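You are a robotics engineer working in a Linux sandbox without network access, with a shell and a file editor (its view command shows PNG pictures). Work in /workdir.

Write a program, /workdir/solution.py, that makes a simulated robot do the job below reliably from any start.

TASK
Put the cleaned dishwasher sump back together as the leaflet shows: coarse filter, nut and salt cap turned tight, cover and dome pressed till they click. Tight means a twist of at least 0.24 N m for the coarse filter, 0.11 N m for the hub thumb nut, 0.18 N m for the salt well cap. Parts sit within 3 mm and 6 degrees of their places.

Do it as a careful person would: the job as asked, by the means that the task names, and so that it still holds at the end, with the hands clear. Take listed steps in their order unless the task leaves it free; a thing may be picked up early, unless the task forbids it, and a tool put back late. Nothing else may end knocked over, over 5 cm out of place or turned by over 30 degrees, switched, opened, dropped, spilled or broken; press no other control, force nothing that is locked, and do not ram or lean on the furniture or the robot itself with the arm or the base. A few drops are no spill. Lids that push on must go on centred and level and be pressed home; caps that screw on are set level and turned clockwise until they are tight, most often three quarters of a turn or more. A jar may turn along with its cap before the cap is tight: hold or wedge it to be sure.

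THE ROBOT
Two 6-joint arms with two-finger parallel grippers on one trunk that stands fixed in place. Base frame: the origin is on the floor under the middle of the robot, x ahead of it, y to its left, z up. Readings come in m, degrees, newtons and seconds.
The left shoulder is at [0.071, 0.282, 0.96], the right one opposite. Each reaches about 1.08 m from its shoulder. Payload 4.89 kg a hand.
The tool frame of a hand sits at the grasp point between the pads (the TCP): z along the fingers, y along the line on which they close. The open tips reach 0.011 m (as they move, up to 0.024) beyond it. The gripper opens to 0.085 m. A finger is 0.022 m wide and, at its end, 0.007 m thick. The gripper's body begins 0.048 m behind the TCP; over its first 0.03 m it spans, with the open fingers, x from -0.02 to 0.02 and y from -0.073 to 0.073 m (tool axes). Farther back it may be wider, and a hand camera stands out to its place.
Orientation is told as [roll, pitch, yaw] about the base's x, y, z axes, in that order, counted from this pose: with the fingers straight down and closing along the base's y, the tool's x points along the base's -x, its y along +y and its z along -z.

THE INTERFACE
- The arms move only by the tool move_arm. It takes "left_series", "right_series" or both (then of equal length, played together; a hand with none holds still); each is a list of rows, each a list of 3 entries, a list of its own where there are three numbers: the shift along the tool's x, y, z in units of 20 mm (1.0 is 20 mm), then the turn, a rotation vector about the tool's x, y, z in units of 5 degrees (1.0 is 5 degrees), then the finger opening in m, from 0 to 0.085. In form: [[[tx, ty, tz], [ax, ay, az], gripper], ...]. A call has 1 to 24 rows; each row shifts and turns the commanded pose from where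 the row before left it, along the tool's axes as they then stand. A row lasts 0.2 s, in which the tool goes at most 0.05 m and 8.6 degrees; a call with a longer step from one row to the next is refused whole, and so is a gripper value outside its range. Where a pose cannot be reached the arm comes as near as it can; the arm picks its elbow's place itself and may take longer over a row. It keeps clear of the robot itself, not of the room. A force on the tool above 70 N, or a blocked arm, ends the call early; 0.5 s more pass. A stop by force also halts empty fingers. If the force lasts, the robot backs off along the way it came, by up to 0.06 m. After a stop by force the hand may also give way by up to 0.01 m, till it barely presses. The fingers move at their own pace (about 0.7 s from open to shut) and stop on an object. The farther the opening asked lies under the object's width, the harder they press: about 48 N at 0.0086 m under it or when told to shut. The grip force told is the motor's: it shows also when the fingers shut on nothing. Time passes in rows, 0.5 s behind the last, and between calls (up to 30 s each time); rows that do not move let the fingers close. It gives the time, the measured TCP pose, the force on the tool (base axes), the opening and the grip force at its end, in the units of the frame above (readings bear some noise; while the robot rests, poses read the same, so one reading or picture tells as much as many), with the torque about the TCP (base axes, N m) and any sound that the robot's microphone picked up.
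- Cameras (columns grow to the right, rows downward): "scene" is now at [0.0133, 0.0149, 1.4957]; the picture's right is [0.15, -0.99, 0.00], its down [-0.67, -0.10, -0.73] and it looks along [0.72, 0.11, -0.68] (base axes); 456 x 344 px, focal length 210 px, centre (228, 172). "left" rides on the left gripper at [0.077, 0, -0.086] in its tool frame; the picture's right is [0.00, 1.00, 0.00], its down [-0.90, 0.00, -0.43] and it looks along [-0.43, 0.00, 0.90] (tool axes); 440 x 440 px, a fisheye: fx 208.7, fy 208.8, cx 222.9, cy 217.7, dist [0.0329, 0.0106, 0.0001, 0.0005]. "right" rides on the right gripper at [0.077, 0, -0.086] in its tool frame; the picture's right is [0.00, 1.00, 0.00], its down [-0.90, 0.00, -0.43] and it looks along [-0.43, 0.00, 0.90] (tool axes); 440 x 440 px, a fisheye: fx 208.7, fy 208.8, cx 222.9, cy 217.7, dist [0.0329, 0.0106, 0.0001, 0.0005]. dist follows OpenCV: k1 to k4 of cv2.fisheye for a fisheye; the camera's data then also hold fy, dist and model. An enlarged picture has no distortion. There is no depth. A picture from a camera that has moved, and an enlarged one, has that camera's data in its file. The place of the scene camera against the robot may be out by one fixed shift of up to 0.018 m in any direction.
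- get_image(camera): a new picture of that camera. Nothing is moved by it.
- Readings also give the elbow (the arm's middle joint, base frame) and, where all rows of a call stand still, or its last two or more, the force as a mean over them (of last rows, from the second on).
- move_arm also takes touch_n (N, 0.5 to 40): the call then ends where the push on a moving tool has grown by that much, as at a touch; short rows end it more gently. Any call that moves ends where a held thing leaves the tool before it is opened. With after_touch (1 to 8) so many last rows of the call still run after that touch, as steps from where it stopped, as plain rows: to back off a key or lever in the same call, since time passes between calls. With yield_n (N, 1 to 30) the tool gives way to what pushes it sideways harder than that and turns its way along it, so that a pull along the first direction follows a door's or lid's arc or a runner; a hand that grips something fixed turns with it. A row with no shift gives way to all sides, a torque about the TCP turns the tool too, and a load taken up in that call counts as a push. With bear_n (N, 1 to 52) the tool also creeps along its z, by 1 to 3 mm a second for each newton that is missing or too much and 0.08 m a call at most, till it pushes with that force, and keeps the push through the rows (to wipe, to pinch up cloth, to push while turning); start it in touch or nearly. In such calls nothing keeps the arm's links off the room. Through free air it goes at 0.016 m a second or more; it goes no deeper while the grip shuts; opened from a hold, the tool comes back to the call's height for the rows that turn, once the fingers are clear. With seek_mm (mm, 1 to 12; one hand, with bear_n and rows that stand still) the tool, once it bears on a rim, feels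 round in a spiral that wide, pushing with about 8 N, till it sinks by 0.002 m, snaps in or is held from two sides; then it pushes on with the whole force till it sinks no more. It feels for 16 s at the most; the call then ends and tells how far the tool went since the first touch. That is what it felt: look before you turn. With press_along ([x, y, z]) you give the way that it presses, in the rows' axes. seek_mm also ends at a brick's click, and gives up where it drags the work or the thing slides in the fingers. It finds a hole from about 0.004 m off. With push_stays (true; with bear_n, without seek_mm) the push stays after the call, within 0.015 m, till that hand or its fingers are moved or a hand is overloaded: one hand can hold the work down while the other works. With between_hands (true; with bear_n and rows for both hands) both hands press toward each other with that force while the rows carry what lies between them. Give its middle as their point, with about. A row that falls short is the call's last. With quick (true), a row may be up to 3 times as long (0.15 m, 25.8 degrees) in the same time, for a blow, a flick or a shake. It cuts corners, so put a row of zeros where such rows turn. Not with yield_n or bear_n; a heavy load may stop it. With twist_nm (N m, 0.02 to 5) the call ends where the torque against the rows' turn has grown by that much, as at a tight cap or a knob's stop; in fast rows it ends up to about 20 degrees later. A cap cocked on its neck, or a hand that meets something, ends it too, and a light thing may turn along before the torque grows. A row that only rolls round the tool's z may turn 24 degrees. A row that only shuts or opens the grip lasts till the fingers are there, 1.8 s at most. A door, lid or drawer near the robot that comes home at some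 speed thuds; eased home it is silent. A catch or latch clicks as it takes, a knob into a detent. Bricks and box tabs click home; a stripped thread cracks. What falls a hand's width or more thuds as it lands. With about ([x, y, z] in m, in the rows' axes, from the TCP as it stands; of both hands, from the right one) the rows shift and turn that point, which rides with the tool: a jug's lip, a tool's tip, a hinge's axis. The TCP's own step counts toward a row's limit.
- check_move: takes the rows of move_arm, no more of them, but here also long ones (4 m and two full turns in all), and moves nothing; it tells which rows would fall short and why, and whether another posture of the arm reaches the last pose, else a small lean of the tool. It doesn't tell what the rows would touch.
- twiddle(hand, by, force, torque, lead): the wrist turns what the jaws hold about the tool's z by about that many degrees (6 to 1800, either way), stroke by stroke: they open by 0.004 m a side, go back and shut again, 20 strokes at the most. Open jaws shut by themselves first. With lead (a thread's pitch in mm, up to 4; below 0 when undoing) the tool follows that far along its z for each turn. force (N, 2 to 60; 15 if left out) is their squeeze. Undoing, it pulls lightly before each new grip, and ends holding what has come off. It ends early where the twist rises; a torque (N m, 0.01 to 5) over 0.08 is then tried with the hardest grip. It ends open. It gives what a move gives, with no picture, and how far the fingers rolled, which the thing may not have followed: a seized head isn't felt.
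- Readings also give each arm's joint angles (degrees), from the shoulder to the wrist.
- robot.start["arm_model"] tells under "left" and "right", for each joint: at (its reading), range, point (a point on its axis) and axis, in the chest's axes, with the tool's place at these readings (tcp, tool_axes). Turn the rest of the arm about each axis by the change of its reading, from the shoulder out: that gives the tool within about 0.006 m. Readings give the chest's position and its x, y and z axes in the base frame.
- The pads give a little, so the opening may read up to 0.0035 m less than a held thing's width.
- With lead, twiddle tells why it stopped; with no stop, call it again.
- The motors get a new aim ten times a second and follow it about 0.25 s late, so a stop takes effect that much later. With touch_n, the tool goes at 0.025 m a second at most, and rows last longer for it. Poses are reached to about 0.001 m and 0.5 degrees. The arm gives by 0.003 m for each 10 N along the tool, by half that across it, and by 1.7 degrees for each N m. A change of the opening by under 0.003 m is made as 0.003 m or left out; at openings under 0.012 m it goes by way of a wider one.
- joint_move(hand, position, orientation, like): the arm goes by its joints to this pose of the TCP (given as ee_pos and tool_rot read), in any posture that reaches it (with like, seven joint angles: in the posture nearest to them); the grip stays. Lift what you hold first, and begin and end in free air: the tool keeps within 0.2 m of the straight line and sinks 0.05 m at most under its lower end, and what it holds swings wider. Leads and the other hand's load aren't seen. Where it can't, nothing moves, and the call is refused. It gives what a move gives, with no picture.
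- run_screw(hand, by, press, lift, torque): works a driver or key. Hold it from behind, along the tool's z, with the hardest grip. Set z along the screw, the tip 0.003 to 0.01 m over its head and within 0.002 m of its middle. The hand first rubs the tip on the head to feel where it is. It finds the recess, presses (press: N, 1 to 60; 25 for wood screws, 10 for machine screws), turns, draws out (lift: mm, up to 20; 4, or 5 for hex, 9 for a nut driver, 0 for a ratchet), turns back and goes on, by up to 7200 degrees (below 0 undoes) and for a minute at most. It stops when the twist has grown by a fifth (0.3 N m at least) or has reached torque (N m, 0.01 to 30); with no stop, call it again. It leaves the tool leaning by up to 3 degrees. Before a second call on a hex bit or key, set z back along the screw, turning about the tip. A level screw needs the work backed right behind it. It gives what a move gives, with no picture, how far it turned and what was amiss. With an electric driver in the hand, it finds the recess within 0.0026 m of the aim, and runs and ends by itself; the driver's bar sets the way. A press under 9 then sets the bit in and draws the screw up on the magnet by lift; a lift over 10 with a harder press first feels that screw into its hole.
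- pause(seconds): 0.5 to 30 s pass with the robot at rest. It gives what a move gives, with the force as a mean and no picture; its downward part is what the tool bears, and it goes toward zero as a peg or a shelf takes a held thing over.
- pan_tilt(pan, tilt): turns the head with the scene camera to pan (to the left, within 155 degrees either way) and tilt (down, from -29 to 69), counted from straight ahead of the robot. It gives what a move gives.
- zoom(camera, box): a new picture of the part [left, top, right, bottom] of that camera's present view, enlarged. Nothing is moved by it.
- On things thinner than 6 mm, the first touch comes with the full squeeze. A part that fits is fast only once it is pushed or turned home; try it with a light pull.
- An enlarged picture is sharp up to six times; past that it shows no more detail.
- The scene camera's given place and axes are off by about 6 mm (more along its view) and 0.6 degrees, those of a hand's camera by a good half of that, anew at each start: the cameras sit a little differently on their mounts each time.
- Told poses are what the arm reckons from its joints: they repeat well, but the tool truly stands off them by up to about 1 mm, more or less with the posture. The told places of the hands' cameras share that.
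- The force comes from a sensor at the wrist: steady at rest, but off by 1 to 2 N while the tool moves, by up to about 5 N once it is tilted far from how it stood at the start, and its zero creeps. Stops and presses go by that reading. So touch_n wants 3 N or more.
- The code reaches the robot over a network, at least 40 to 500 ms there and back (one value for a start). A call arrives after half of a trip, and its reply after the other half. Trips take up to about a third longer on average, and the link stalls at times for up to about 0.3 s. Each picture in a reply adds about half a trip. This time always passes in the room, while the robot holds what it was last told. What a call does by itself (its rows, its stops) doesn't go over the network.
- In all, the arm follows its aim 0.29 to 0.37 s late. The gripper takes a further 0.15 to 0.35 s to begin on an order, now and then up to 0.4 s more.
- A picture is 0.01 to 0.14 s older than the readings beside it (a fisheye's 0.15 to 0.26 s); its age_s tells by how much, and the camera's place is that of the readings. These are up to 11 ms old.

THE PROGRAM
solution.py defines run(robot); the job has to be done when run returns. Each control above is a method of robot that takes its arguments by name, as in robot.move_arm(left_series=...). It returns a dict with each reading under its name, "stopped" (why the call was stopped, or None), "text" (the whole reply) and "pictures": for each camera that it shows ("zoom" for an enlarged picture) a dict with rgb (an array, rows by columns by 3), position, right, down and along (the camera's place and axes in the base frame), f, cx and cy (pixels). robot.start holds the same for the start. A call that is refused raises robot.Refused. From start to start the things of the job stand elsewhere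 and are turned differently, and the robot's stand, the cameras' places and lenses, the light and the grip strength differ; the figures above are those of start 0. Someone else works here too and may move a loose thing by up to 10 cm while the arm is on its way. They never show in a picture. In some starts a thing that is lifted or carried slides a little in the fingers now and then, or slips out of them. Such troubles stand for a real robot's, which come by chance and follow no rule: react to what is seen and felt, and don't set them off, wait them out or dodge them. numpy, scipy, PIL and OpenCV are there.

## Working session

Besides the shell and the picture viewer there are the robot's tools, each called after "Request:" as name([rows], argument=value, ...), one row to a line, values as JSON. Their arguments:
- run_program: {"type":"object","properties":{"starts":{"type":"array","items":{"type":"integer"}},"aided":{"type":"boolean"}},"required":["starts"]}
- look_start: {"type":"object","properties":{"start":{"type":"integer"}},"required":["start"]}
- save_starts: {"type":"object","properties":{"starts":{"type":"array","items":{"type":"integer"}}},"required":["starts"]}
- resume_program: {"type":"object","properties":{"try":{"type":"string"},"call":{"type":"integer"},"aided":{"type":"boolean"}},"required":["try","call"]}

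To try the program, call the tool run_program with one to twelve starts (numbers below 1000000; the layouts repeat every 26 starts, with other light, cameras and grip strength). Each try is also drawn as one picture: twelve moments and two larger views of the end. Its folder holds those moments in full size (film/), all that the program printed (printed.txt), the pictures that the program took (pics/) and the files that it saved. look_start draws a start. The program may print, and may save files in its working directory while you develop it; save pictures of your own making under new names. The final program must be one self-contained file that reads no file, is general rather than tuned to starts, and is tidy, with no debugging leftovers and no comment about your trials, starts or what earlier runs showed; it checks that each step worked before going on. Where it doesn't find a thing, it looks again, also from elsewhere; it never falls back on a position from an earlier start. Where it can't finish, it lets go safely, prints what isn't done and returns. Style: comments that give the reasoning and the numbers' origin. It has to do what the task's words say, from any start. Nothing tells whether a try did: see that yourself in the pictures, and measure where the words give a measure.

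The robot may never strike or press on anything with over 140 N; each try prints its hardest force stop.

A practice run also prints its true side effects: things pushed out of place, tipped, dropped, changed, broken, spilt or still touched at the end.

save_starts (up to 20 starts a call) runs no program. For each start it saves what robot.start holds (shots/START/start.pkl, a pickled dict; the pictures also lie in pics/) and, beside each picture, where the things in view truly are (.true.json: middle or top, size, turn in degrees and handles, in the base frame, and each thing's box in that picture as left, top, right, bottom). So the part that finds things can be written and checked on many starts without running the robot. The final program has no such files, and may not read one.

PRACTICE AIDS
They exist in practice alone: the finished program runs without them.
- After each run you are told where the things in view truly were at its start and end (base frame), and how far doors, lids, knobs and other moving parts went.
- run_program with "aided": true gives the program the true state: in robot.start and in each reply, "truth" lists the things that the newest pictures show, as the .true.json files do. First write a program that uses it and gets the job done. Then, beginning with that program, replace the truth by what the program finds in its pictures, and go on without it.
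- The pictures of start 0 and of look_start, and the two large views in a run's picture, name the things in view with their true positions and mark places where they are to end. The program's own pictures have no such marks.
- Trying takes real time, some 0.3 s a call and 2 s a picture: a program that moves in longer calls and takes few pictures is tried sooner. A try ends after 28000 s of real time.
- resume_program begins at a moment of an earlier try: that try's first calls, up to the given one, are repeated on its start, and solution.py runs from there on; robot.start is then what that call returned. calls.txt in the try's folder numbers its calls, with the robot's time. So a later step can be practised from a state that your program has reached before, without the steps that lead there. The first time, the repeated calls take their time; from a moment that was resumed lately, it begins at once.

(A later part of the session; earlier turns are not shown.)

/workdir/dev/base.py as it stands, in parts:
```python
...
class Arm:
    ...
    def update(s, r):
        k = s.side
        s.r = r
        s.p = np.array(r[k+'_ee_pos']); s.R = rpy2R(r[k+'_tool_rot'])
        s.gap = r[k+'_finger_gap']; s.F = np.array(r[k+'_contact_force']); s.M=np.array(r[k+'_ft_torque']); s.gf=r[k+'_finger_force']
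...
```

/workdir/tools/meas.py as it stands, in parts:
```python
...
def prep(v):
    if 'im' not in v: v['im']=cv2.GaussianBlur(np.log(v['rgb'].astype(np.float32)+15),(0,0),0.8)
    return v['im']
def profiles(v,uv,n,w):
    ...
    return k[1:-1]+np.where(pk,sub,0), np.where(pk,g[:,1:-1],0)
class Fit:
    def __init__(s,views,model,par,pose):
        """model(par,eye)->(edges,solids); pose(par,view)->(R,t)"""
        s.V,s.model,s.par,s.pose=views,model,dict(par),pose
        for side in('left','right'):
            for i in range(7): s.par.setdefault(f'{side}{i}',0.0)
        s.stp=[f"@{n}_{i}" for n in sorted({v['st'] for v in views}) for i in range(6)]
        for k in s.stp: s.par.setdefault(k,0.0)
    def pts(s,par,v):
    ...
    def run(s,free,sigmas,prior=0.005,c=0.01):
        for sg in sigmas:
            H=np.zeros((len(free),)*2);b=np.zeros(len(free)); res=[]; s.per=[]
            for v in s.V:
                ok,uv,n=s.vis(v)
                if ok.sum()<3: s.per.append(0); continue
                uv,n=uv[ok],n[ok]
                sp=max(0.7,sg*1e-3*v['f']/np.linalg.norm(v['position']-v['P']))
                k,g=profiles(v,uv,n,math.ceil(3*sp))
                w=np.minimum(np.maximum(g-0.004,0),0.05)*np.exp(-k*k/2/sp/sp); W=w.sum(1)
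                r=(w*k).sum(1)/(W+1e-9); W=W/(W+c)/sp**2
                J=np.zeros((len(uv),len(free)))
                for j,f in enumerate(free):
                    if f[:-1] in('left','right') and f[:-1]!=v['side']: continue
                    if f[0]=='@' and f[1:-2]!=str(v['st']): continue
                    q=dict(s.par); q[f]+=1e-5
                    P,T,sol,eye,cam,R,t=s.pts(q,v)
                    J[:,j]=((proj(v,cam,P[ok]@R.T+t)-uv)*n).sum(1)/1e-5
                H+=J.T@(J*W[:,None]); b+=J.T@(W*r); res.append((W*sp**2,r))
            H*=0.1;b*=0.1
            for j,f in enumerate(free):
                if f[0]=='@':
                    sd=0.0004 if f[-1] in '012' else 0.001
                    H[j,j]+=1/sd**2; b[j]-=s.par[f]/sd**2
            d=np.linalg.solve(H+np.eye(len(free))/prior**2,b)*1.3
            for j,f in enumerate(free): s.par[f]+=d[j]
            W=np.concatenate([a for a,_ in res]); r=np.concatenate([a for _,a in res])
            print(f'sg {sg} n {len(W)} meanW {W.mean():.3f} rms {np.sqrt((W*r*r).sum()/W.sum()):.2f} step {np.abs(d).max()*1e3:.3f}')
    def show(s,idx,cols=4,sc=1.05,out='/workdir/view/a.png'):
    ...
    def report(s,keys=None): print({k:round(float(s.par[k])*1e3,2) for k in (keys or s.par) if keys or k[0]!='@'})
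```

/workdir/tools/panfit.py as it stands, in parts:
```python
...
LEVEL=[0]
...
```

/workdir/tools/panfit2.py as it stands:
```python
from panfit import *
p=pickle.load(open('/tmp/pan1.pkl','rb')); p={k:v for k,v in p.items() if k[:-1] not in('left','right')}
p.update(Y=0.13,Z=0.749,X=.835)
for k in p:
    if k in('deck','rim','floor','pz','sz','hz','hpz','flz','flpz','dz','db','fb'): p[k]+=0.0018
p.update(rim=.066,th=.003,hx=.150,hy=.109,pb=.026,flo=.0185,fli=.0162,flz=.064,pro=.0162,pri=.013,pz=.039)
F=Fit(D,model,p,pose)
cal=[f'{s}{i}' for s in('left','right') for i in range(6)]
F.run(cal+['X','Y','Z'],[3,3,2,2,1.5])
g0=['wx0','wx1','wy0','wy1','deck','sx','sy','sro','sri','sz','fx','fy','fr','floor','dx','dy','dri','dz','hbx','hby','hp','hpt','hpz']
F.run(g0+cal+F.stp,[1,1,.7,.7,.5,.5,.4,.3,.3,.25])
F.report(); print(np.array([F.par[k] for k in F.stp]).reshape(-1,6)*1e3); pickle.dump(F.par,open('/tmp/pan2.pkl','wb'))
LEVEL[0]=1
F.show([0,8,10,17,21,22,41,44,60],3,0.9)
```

View /workdir/view/a.png

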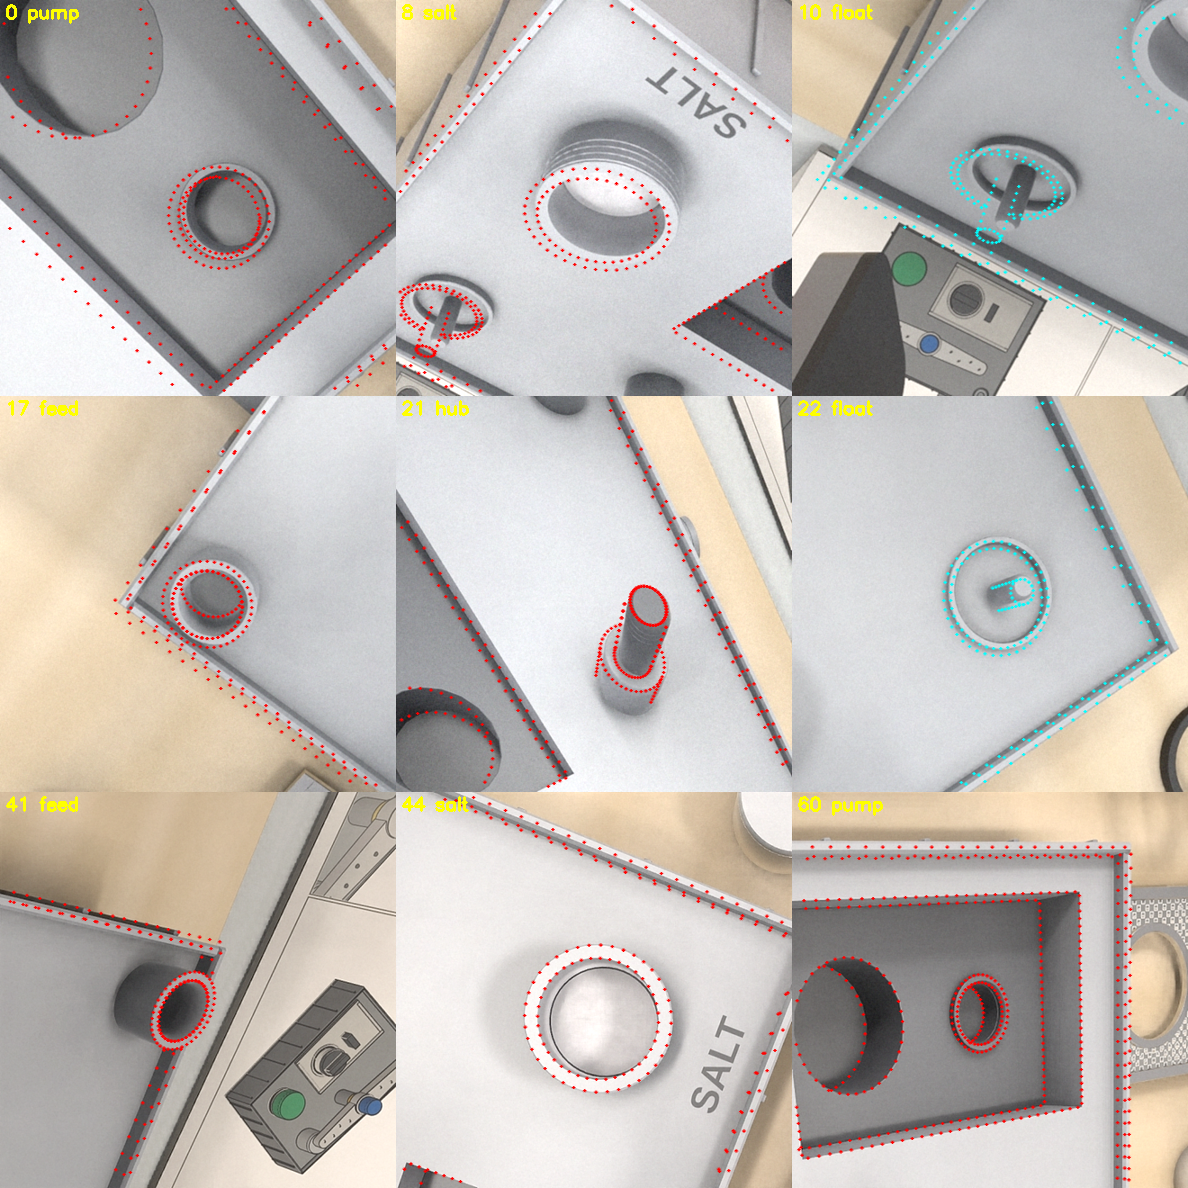

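```bash
cd /workdir/tools; python3 - <<'EOF'
s=open('meas.py').read()
s=s.replace("""class Fit:""","""def shift(v,uv,n,w):
    im=cv2.GaussianBlur(prep(v),(0,0),1.5); gx=cv2.Sobel(im,-1,1,0)/8; gy=cv2.Sobel(im,-1,0,1)/8
    w=int(w); acc=np.zeros((2*w+1,2*w+1),np.float32); B=12; maps=[]
    for b in range(B):
        a=b*np.pi/B; g=np.linalg.norm(gx*np.cos(a)+gy*np.sin(a),axis=2)-0.7*np.linalg.norm(-gx*np.sin(a)+gy*np.cos(a),axis=2)
        g=np.maximum(g,0); maps.append(np.pad(g/(g+0.02),w))
    for (u,vv),nn in zip(np.round(uv).astype(int),n):
        acc+=maps[int(round(math.atan2(nn[1],nn[0])/np.pi*B))%B][vv:vv+2*w+1,u:u+2*w+1]
    j,i=np.unravel_index(acc.argmax(),acc.shape)
    return np.array([i-w,j-w],float)
class Fit:""")
s=s.replace("""                k,g=profiles(v,uv,n,math.ceil(3*sp))
                w=np.minimum(np.maximum(g-0.004,0),0.05)*np.exp(-k*k/2/sp/sp); W=w.sum(1)
                r=(w*k).sum(1)/(W+1e-9); W=W/(W+c)/sp**2
""","""                if sg>=4:
                    sh=shift(v,uv,n,sp); r=n@sh; W=np.ones(len(r))/sp**2*(len(r)>30)/(1+(np.linalg.norm(sh)/sp*2)**2)*20
                else:
                    k,g=profiles(v,uv,n,math.ceil(3*sp))
                    w=np.minimum(np.maximum(g-0.004,0),0.05)*np.exp(-k*k/2/sp/sp); W=w.sum(1)
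                    r=(w*k).sum(1)/(W+1e-9); W=W/(W+c)/sp**2
""").replace("b)*1.3","b)*(1.3 if sg<4 else 1)")
open('meas.py','w').write(s)
s=open('panfit2.py').read()
s=s.replace("F.run(cal+['X','Y','Z'],[3,3,2,2,1.5])","F.run(cal+['X','Y','Z'],[15,15,8,5,4,1.5,1.5,1])")
open('panfit2.py','w').write(s)
EOF
time python3 panfit2.py | tail -22
```

```text
sg 1 n 5937 meanW 0.809 rms 0.76 step 0.750
sg 0.7 n 5932 meanW 0.794 rms 0.58 step 0.657
sg 0.7 n 5931 meanW 0.798 rms 0.48 step 0.413
sg 0.5 n 5931 meanW 0.783 rms 0.43 step 0.234
sg 0.5 n 5930 meanW 0.784 rms 0.41 step 0.039
sg 0.4 n 5930 meanW 0.774 rms 0.39 step 0.204
sg 0.3 n 5930 meanW 0.762 rms 0.37 step 0.241
sg 0.3 n 5929 meanW 0.763 rms 0.36 step 0.045
sg 0.25 n 5929 meanW 0.756 rms 0.36 step 0.144
{'X': 835.55, 'Y': 130.67, 'Z': 748.37, 'yaw': 0.0, 'deck': 60.41, 'rim': 66.0, 'hx': 150.0, 'hy': 109.0, 'th': 3.0, 'wx0': -123.22, 'wx1': 26.69, 'wy0': -92.28, 'wy1': -2.33, 'floor': 35.97, 'px': -83.97, 'py': -47.34, 'pro': 16.2, 'pri': 13.0, 'pz': 39.0, 'pb': 26.0, 'fx': -16.2, 'fy': -47.36, 'fr': 26.52, 'fb': 8.28, 'sx': 96.83, 'sy': -50.33, 'sro': 23.21, 'sri': 19.12, 'sz': 80.48, 'hbx': 1.69, 'hby': 44.74, 'hr': 13.75, 'hz': 90.35, 'hp': 7.86, 'hpz': 127.59, 'hpt': 6.48, 'flx': 101.59, 'fly': 60.07, 'flo': 18.5, 'fli': 16.2, 'flz': 64.0, 'flp': 3.8, 'flpz': 83.83, 'dx': -124.36, 'dy': 85.81, 'dro': 14.08, 'dri': 11.04, 'dz': 78.43, 'db': 57.06, 'left0': -3.79, 'left1': 2.8, 'left2': -8.01, 'left3': -6.92, 'left4': -0.35, 'left5': 2.38, 'left6': 0.0, 'right0': -0.69, 'right1': -0.33, 'right2': -3.34, 'right3': -1.83, 'right4': 5.91, 'right5': 1.1, 'right6': 0.0}
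[[-0.2534  0.1239 -0.0121  0.1012 -0.327  -0.5796]
 [-0.1355 -0.0906  0.0183  0.2317  0.129   0.5779]
 [-0.1134 -0.28    0.0198  0.1864  0.6163 -0.2145]
 [ 0.5439  0.0796  0.1974 -0.0726  0.0886 -0.0667]
 [ 0.3471  0.1118 -0.1034 -0.2973  0.0046  0.0027]
 [-0.3886  0.0552 -0.12   -0.1509 -0.5115  0.28  ]
 [ 0.0176 -0.1453  0.0319  0.4267 -0.246   1.1397]
 [ 0.3263  0.4501 -0.0555 -0.9218  0.0278 -0.4438]
 [ 0.0443 -0.3289 -0.0034  0.4337  0.3873  0.3719]
 [-0.3241  0.4736  0.0298 -0.1655 -0.3109 -0.4063]
 [ 0.0933 -0.2955  0.0228  0.1501 -0.1763 -0.3806]
 [-0.1574 -0.154  -0.0256  0.0781  0.3178 -0.2785]]
real	1m3.683s
user	0m56.419s
sys	0m12.922s
```

View /workdir/view/a.png

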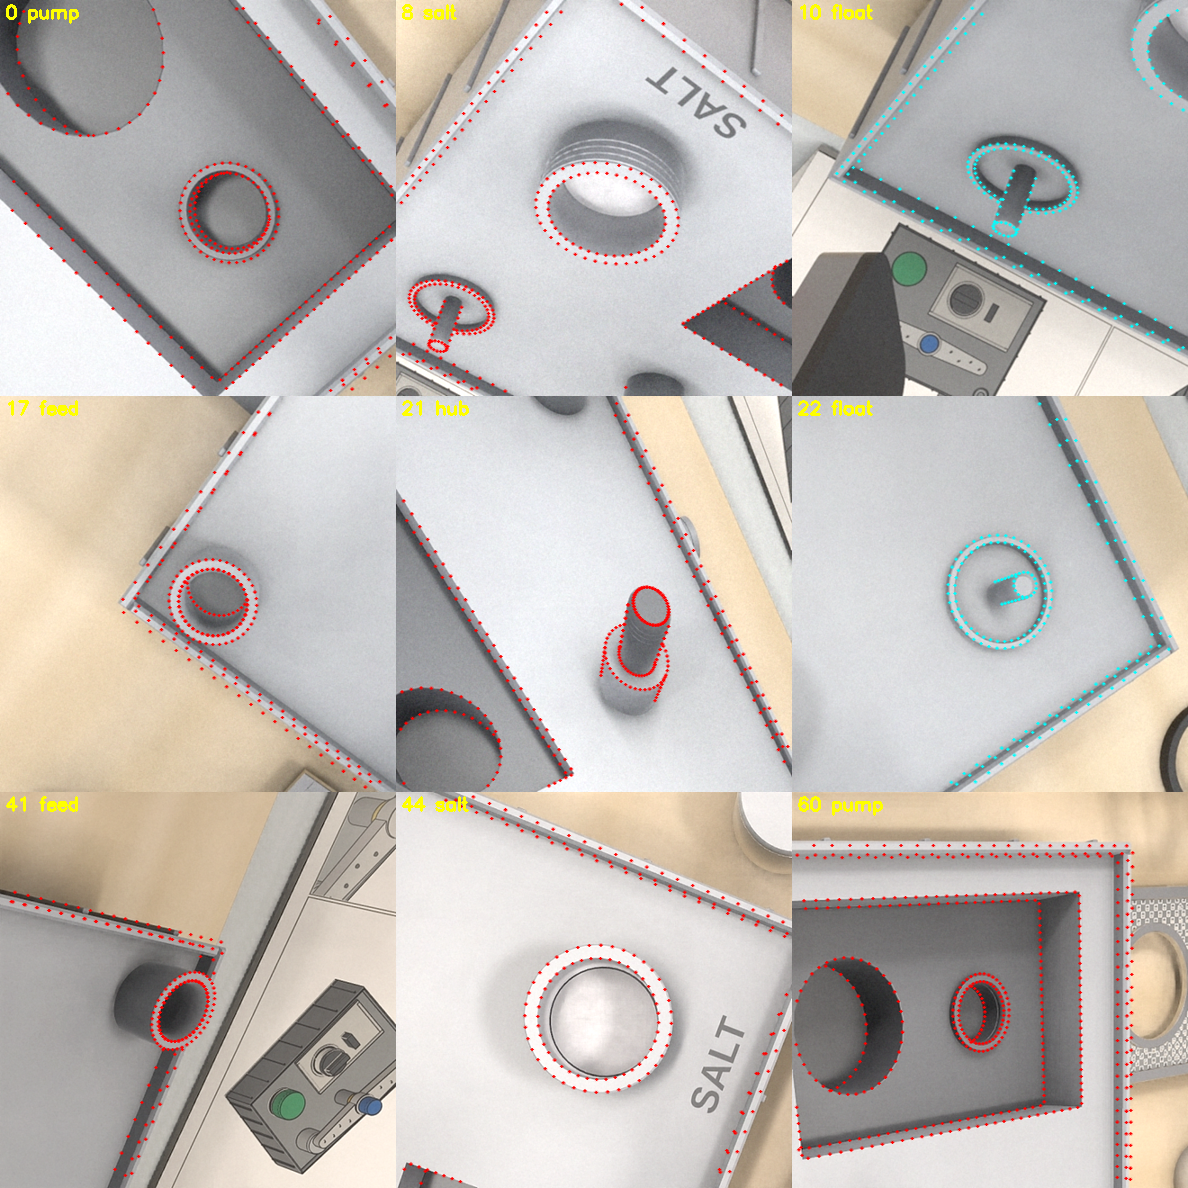

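```bash
cd /workdir/tools; cat > panfit3.py <<'EOF'
from panfit import *
p=pickle.load(open('/tmp/pan2.pkl','rb'))
for k in('wx0','wx1','px','fx','sx','hbx','flx','dx'): p[k]-=0.0017
for k in('wy0','wy1','py','fy','sy','hby','fly','dy'): p[k]+=0.0001
p['Y']-=0.0017; p['X']-=0.0001
p.update(hx=.149,hy=.109,rim=.066,th=.003)
LEVEL[0]=1
F=Fit(D,model,p,pose)
cal=[f'{s}{i}' for s in('left','right') for i in range(6)]
rest=['rim','hx','hy','th','px','py','pro','pri','pz','pb','fb','hr','hz','flx','fly','flo','fli','flz','flp','flpz','dro','db']
F.run(rest,[.6,.6,.5,.5,.4,.4,.3,.3,.3])
F.report()
F.run([k for k in par if k not in('X','Y','Z','yaw')]+cal+F.stp+['left6','right6'],[.3,.25,.25,.2,.2])
F.report(); pickle.dump(F.par,open('/tmp/pan3.pkl','wb'))
F.show([0,10,17,22,60,66],3,0.9)
EOF
time python3 panfit3.py | grep -v ^sg
```

```text
{'X': 835.45, 'Y': 128.97, 'Z': 748.37, 'yaw': 0.0, 'deck': 60.41, 'rim': 65.8, 'hx': 148.81, 'hy': 108.71, 'th': 2.6, 'wx0': -124.92, 'wx1': 24.99, 'wy0': -92.18, 'wy1': -2.23, 'floor': 35.97, 'px': -84.97, 'py': -47.2, 'pro': 15.57, 'pri': 13.37, 'pz': 40.14, 'pb': 24.45, 'fx': -17.9, 'fy': -47.26, 'fr': 26.52, 'fb': 8.34, 'sx': 95.13, 'sy': -50.23, 'sro': 23.21, 'sri': 19.12, 'sz': 80.48, 'hbx': -0.01, 'hby': 44.84, 'hr': 13.76, 'hz': 90.51, 'hp': 7.86, 'hpz': 127.59, 'hpt': 6.48, 'flx': 100.15, 'fly': 59.9, 'flo': 18.36, 'fli': 16.49, 'flz': 64.42, 'flp': 3.85, 'flpz': 83.67, 'dx': -126.06, 'dy': 85.91, 'dro': 14.04, 'dri': 11.04, 'dz': 78.43, 'db': 56.87, 'left0': -3.79, 'left1': 2.8, 'left2': -8.01, 'left3': -6.92, 'left4': -0.35, 'left5': 2.38, 'left6': 0.0, 'right0': -0.69, 'right1': -0.33, 'right2': -3.34, 'right3': -1.83, 'right4': 5.91, 'right5': 1.1, 'right6': 0.0}
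{'X': 835.45, 'Y': 128.97, 'Z': 748.37, 'yaw': 0.0, 'deck': 60.06, 'rim': 65.51, 'hx': 148.71, 'hy': 108.63, 'th': 2.45, 'wx0': -125.12, 'wx1': 24.88, 'wy0': -92.16, 'wy1': -2.04, 'floor': 35.52, 'px': -85.18, 'py': -47.09, 'pro': 15.58, 'pri': 13.39, 'pz': 39.79, 'pb': 24.05, 'fx': -18.06, 'fy': -47.15, 'fr': 26.54, 'fb': 7.96, 'sx': 95.08, 'sy': -50.17, 'sro': 23.22, 'sri': 19.13, 'sz': 80.09, 'hbx': -0.13, 'hby': 45.01, 'hr': 13.77, 'hz': 90.11, 'hp': 7.85, 'hpz': 127.26, 'hpt': 6.48, 'flx': 100.13, 'fly': 60.1, 'flo': 18.36, 'fli': 16.53, 'flz': 63.91, 'flp': 3.88, 'flpz': 83.12, 'dx': -126.28, 'dy': 86.14, 'dro': 14.02, 'dri': 11.05, 'dz': 78.0, 'db': 56.43, 'left0': -3.98, 'left1': 2.82, 'left2': -7.69, 'left3': -6.67, 'left4': 0.17, 'left5': 2.94, 'left6': -0.92, 'right0': -0.61, 'right1': -0.39, 'right2': -3.31, 'right3': -1.63, 'right4': 5.68, 'right5': 1.16, 'right6': 0.21}
real	0m37.072s
user	0m53.102s
sys	0m0.198s
```

View /workdir/view/a.png

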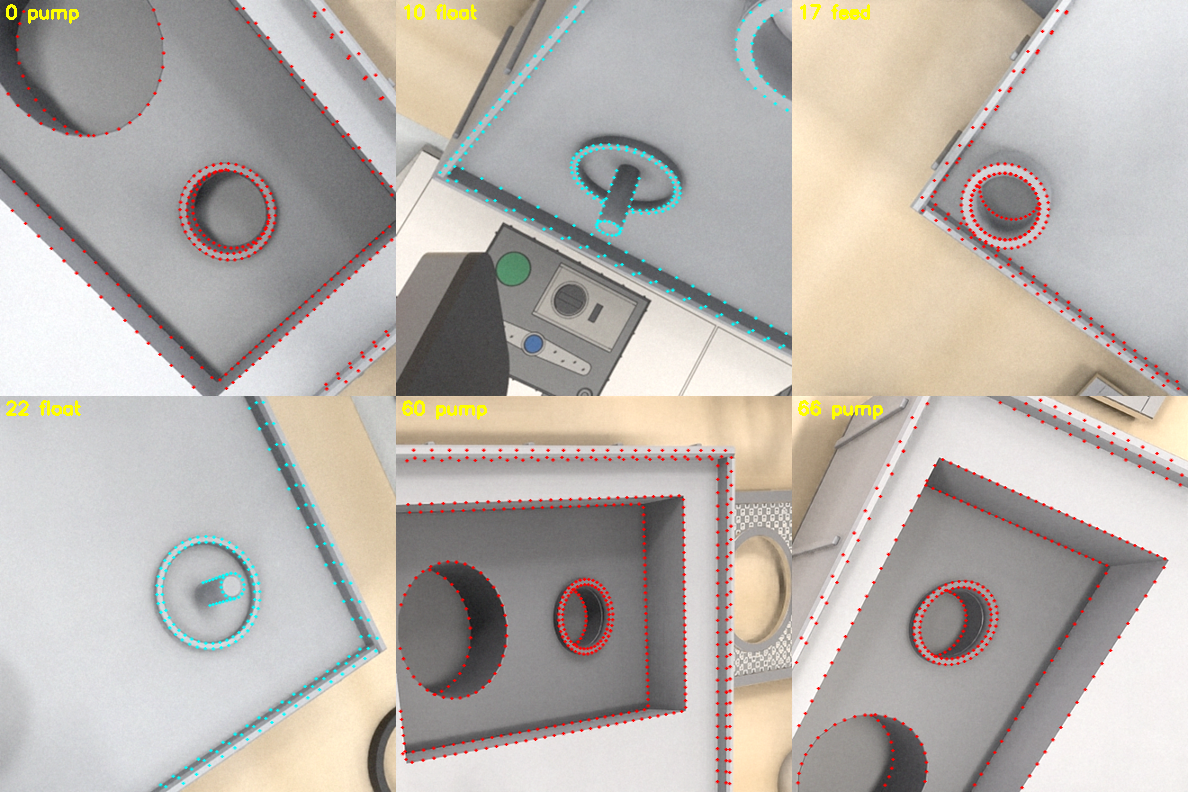

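```bash
cd /workdir; ls; ls dev tools runs; cat dev/base.py; cat dev/kin.py
```

```text
dev
pics
runs
shots
solution.py
start0
tools
view
dev:
base.py
e1.py
e2.py
e3.py
e4.py
kin.py

runs:
002_start1
003_start0
004_start3
005_start3
006_start3
007_start3
008_start2
008_start6
008_start9
009_start4

tools:
meas.py
mont.py
panfit.py
panfit2.py
panfit3.py
truth.py
v.py
import math, time
import numpy as np
import cv2
from scipy.spatial.transform import Rotation as Rot
np.set_printoptions(precision=4, suppress=True, linewidth=160)
R0 = np.diag([-1.0, 1.0, -1.0])
def rpy2R(a): return Rot.from_euler('xyz', a, degrees=True).as_matrix() @ R0
def R2rpy(R): return Rot.from_matrix(R @ R0).as_euler('xyz', degrees=True)
def rotv(v): return Rot.from_rotvec(np.radians(v)).as_matrix()
def Rz(a): return rotv([0,0,a])
class Arm:
    def __init__(s, robot, side):
        s.robot, s.side = robot, side
        s.update(robot.start); s.grip = min(0.085, s.gap)
    def update(s, r):
        k = s.side
        s.r = r
        s.p = np.array(r[k+'_ee_pos']); s.R = rpy2R(r[k+'_tool_rot'])
        s.gap = r[k+'_finger_gap']; s.F = np.array(r[k+'_contact_force']); s.M=np.array(r[k+'_ft_torque']); s.gf=r[k+'_finger_force']
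    def rows(s, p, R, step=0.045, turn=8.0, grip=None, start=None):
        p0, Ra = start or (s.p, s.R)
        g = s.grip if grip is None else grip
        rv = Rot.from_matrix(Ra.T @ R).as_rotvec()
        n = max(1, int(math.ceil(max(np.linalg.norm(p-p0)/step, np.degrees(np.linalg.norm(rv))/turn))))
        out=[]
        for i in range(n):
            Ri = Ra @ Rot.from_rotvec(rv*i/n).as_matrix()
            out.append([(Ri.T @ (p-p0)/n/0.02).tolist(), (np.degrees(rv)/n/5).tolist(), g])
        return out
    def play(s, rows, **kw):
        for i in range(0, len(rows), 24):
            r = s.robot.move_arm(**{s.side+'_series': rows[i:i+24]}, **kw)
            s.update(r); s.grip = rows[min(i+23,len(rows)-1)][2]
            if r['stopped']: print('STOP', r['stopped']); break
        return r
    def go(s, p=None, R=None, step=0.045, turn=8.0, grip=None, **kw):
        p = s.p if p is None else np.array(p,float); R = s.R if R is None else R
        return s.play(s.rows(p,R,step,turn,grip), **kw)
    def hold(s, n=2, grip=None, **kw):
        return s.play([[[0,0,0],[0,0,0], s.grip if grip is None else grip]]*n, **kw)
    def zoom(s, box): return s.robot.zoom(camera=s.side, box=[int(b) for b in box])['pictures']['zoom']
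    def st(s, tag=''): print(tag, s.side, 'p',s.p,'rpy',R2rpy(s.R).round(1),'gap',s.gap,'gf',s.gf,'F',s.F,'M',s.M, 't',s.r['time_s'])
CAM_P = np.array([0.077,0,-0.086])
CAM_R = np.array([[0,1,0],[-0.9026,0,-0.4305],[-0.4305,0,0.9026]]).T
def project(pic, P):
    d = np.atleast_2d(P) - pic['position']
    x, y, z = d@pic['right'], d@pic['down'], d@pic['along']
    if pic.get('model') == 'fisheye':
        r = np.hypot(x,y)+1e-12; t = np.arctan2(r,z); k=pic['dist']
        td = t*(1+k[0]*t**2+k[1]*t**4+k[2]*t**6+k[3]*t**8)
        return np.stack([pic['cx']+pic['f']*td*x/r, pic['cy']+pic['fy']*td*y/r],-1)
    return np.stack([pic['cx']+pic['f']*x/z, pic['cy']+pic.get('fy',pic['f'])*y/z],-1)
def T(robot,name,r=None):
    for t in (r or robot.start)['truth']:
        if t['name']==name: return t

SH = {'left': np.array([0.06,0.42,0.96]), 'right': np.array([0.06,-0.42,0.96])}
def ik(side, p, R):
    """returns reach margin (m) and joint angles (pan, shoulder, elbow, wrist1, wrist2, roll)"""
    sg = 1.0 if side=='left' else -1.0
    z = R[:,2]; W = p - 0.242*z - SH[side]
    rho = math.hypot(W[0],W[1])
    az = math.atan2(W[1],W[0]) + sg*math.asin(min(1,0.134/rho))
    u = np.array([math.cos(az),math.sin(az),0]); n = np.array([-u[1],u[0],0])
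    a5 = np.cross(z,n); a5/=np.linalg.norm(a5)
    V = W - 0.1*a5
    r, h = V@u, V[2]; d = math.hypot(r,h)
    roll = math.degrees(math.atan2(R[:,1]@a5, R[:,0]@-a5))
    el = math.degrees(math.acos(np.clip((d*d-0.425**2-0.392**2)/(2*0.425*0.392),-1,1)))
    return 0.817-d, -sg*math.degrees(az), el, roll
def ori(yaw=0, tilt=0, az=0):
    """fingers leaning by tilt toward azimuth az"""
    ax = np.array([math.sin(math.radians(az)), -math.cos(math.radians(az)), 0])
    return rotv(ax*tilt) @ Rz(yaw) @ R0
def split(R):
    z=R[:,2]; ax=np.cross([0,0,-1],z); s=np.linalg.norm(ax)
    tv = ax/s*math.degrees(math.atan2(s,-z[2])) if s>1e-9 else np.zeros(3)
    Y = rotv(-tv)@R@R0
    return tv, math.degrees(math.atan2(Y[1,0],Y[0,0]))
def wrap(a): return (a+180)%360-180
def travel(s, p, R, step=0.045, turn=8.0, grip=None, **kw):
    p=np.array(p,float)
    t0,y0=split(s.R); t1,y1=split(R)
    r0=ik(s.side,s.p,s.R)[3]; r1=ik(s.side,p,R)[3]
    dy=wrap(y1-y0); want=-(r1-r0)*ROLL_SIGN
    dy+=360*round((want-dy)/360)
    n=int(math.ceil(max(np.linalg.norm(p-s.p)/step,(abs(dy)+np.linalg.norm(t1-t0))/turn,1)))
    rows=[]; prev=(s.p,s.R)
    for i in range(1,n+1):
        a=i/n; cur=(s.p+(p-s.p)*a, rotv(t0+(t1-t0)*a)@Rz(y0+dy*a)@R0)
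        rows+=s.rows(cur[0],cur[1],0.049,8.5,grip,start=prev); prev=cur
    return s.play(rows,**kw)
Arm.travel=travel
ROLL_SIGN=1
def look_pose(P, dist, yaw, tilt, az, off=12.0):
    """tool pose so that P is seen 'off' degrees above the picture's centre at that distance"""
    R=ori(yaw,tilt,az)
    d=CAM_R@np.array([0,-math.sin(math.radians(off)),math.cos(math.radians(off))])
    return np.array(P)-R@(CAM_P+dist*d), R
def told_cam(s):
    c=s.robot.start['pictures'][s.side]
    k=s.side; R=rpy2R(s.robot.start[k+'_tool_rot']); p=np.array(s.robot.start[k+'_ee_pos'])
    out=dict(c); Q=s.R@R.T
    out['position']=s.p+Q@(c['position']-p)
    for a in('right','down','along'): out[a]=Q@c[a]
    return out
def shot(s,P,half):
    c=told_cam(s); uv=project(c,np.array(P))[0]
    h=max(37,half/np.linalg.norm(np.array(P)-c['position'])*c['f'])
    uv=np.clip(uv,h,440-h)
    pic=s.zoom([uv[0]-h,uv[1]-h,uv[0]+h,uv[1]+h])
    pic['p']=s.p.copy(); pic['R']=s.R.copy(); pic['side']=s.side; pic['P']=np.array(P)
    return pic
Arm.shot=shot

BOARD=[None]
def panel_clear(side,p,R):
    if side=='right': return 1.0
    z=R[:,2]; W=p-0.242*z-SH[side]; rho=math.hypot(W[0],W[1])
    az=math.atan2(W[1],W[0])+math.asin(min(1,0.134/rho))
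    u=np.array([math.cos(az),math.sin(az),0]); n=np.array([-u[1],u[0],0])
    a5=np.cross(z,n); a5/=np.linalg.norm(a5); V=W-0.1*a5
    r,h=V@u,V[2]; d=math.hypot(r,h)
    a=math.atan2(h,r)+math.acos(np.clip((0.425**2+d*d-0.392**2)/(2*0.425*d),-1,1))
    E=0.425*(math.cos(a)*u+[0,0,math.sin(a)]); V0=r*u+[0,0,h]
    pts=[(E+(V0-E)*t-0.007*n,rr) for t,rr in zip(np.linspace(0,1,9),[.06,.058,.048,.045,.045,.045,.045,.045,.05])]+[(E-k*n,.062) for k in(.07,.138)]+[(V,.05),(W,.05),(W-.04*z,.05)]
    c=np.r_[BOARD[0][:2],0]+[-0.556,0.399,1.372]
    e1=np.array([-0.912,0.410,0]); nn=np.array([0.410,0.912,0]); e2=-0.342*nn+[0,0,0.94]; e3=np.cross(e2,e1)
    if e3@nn<0: e3=-e3
    Q=(np.array([q for q,_ in pts])+SH[side]-c)@np.stack([e1,e2,e3],1)
    dd=np.linalg.norm(np.maximum(np.maximum(-Q,Q-[0.94,0.64,0.03]),0),axis=1)-[rr for _,rr in pts]
    return dd.min()
def interp(side,a,b,step=0.045,turn=8.0):
    t0,y0=split(a[1]); t1,y1=split(b[1])
    r0=ik(side,*a)[3]; r1=ik(side,*b)[3]
    dy=wrap(y1-y0); dy+=360*round((-(r1-r0)-dy)/360)
    n=int(math.ceil(max(np.linalg.norm(b[0]-a[0])/step,(abs(dy)+np.linalg.norm(t1-t0))/turn,1)))
    return [(a[0]+(b[0]-a[0])*i/n, rotv(t0+(t1-t0)*i/n)@Rz(y0+dy*i/n)@R0) for i in range(1,n+1)]
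def okpose(side,p,R,pc=0.012):
    k=ik(side,p,R)
    return k[0]>0.002 and abs(k[3])<172 and panel_clear(side,p,R)>pc
rng=np.random.default_rng(0)
def route(s,p,R,zmin=0.86,**kw):
    a=(s.p,s.R); b=(np.array(p,float),R); pc=min(0.012,panel_clear(s.side,*a)-0.002); zmin=min(zmin,a[0][2]-0.001,b[0][2]-0.001)
    for k in range(3000):
        via=[]
        for j in range(0 if k==0 else 1 if k<500 else 2):
            m=rng.random(); t0,y0=split(a[1]); t1,y1=split(b[1])
            via.append((a[0]*(1-m)+b[0]*m+rng.normal(0,0.03+0.0002*min(k,600),3), rotv(t0*(1-m)+t1*m+np.r_[rng.normal(0,10,2),0])@Rz(y0)@R0))
        pts=[a]+via+[b]
        if not all(okpose(s.side,*v,pc) and v[0][2]>zmin for v in via): continue
        path=sum([interp(s.side,pts[i],pts[i+1]) for i in range(len(pts)-1)],[])
        if all(okpose(s.side,*v,pc) for v in path): break
    else:
        print('NO ROUTE',p); return None
    rows=[]; prev=a
    for cur in path: rows+=s.rows(cur[0],cur[1],0.049,8.5,kw.get('grip'),start=prev); prev=cur
    return s.play(rows+[[[0,0,0],[0,0,0],rows[-1][2]]]*3)
Arm.route=route
```

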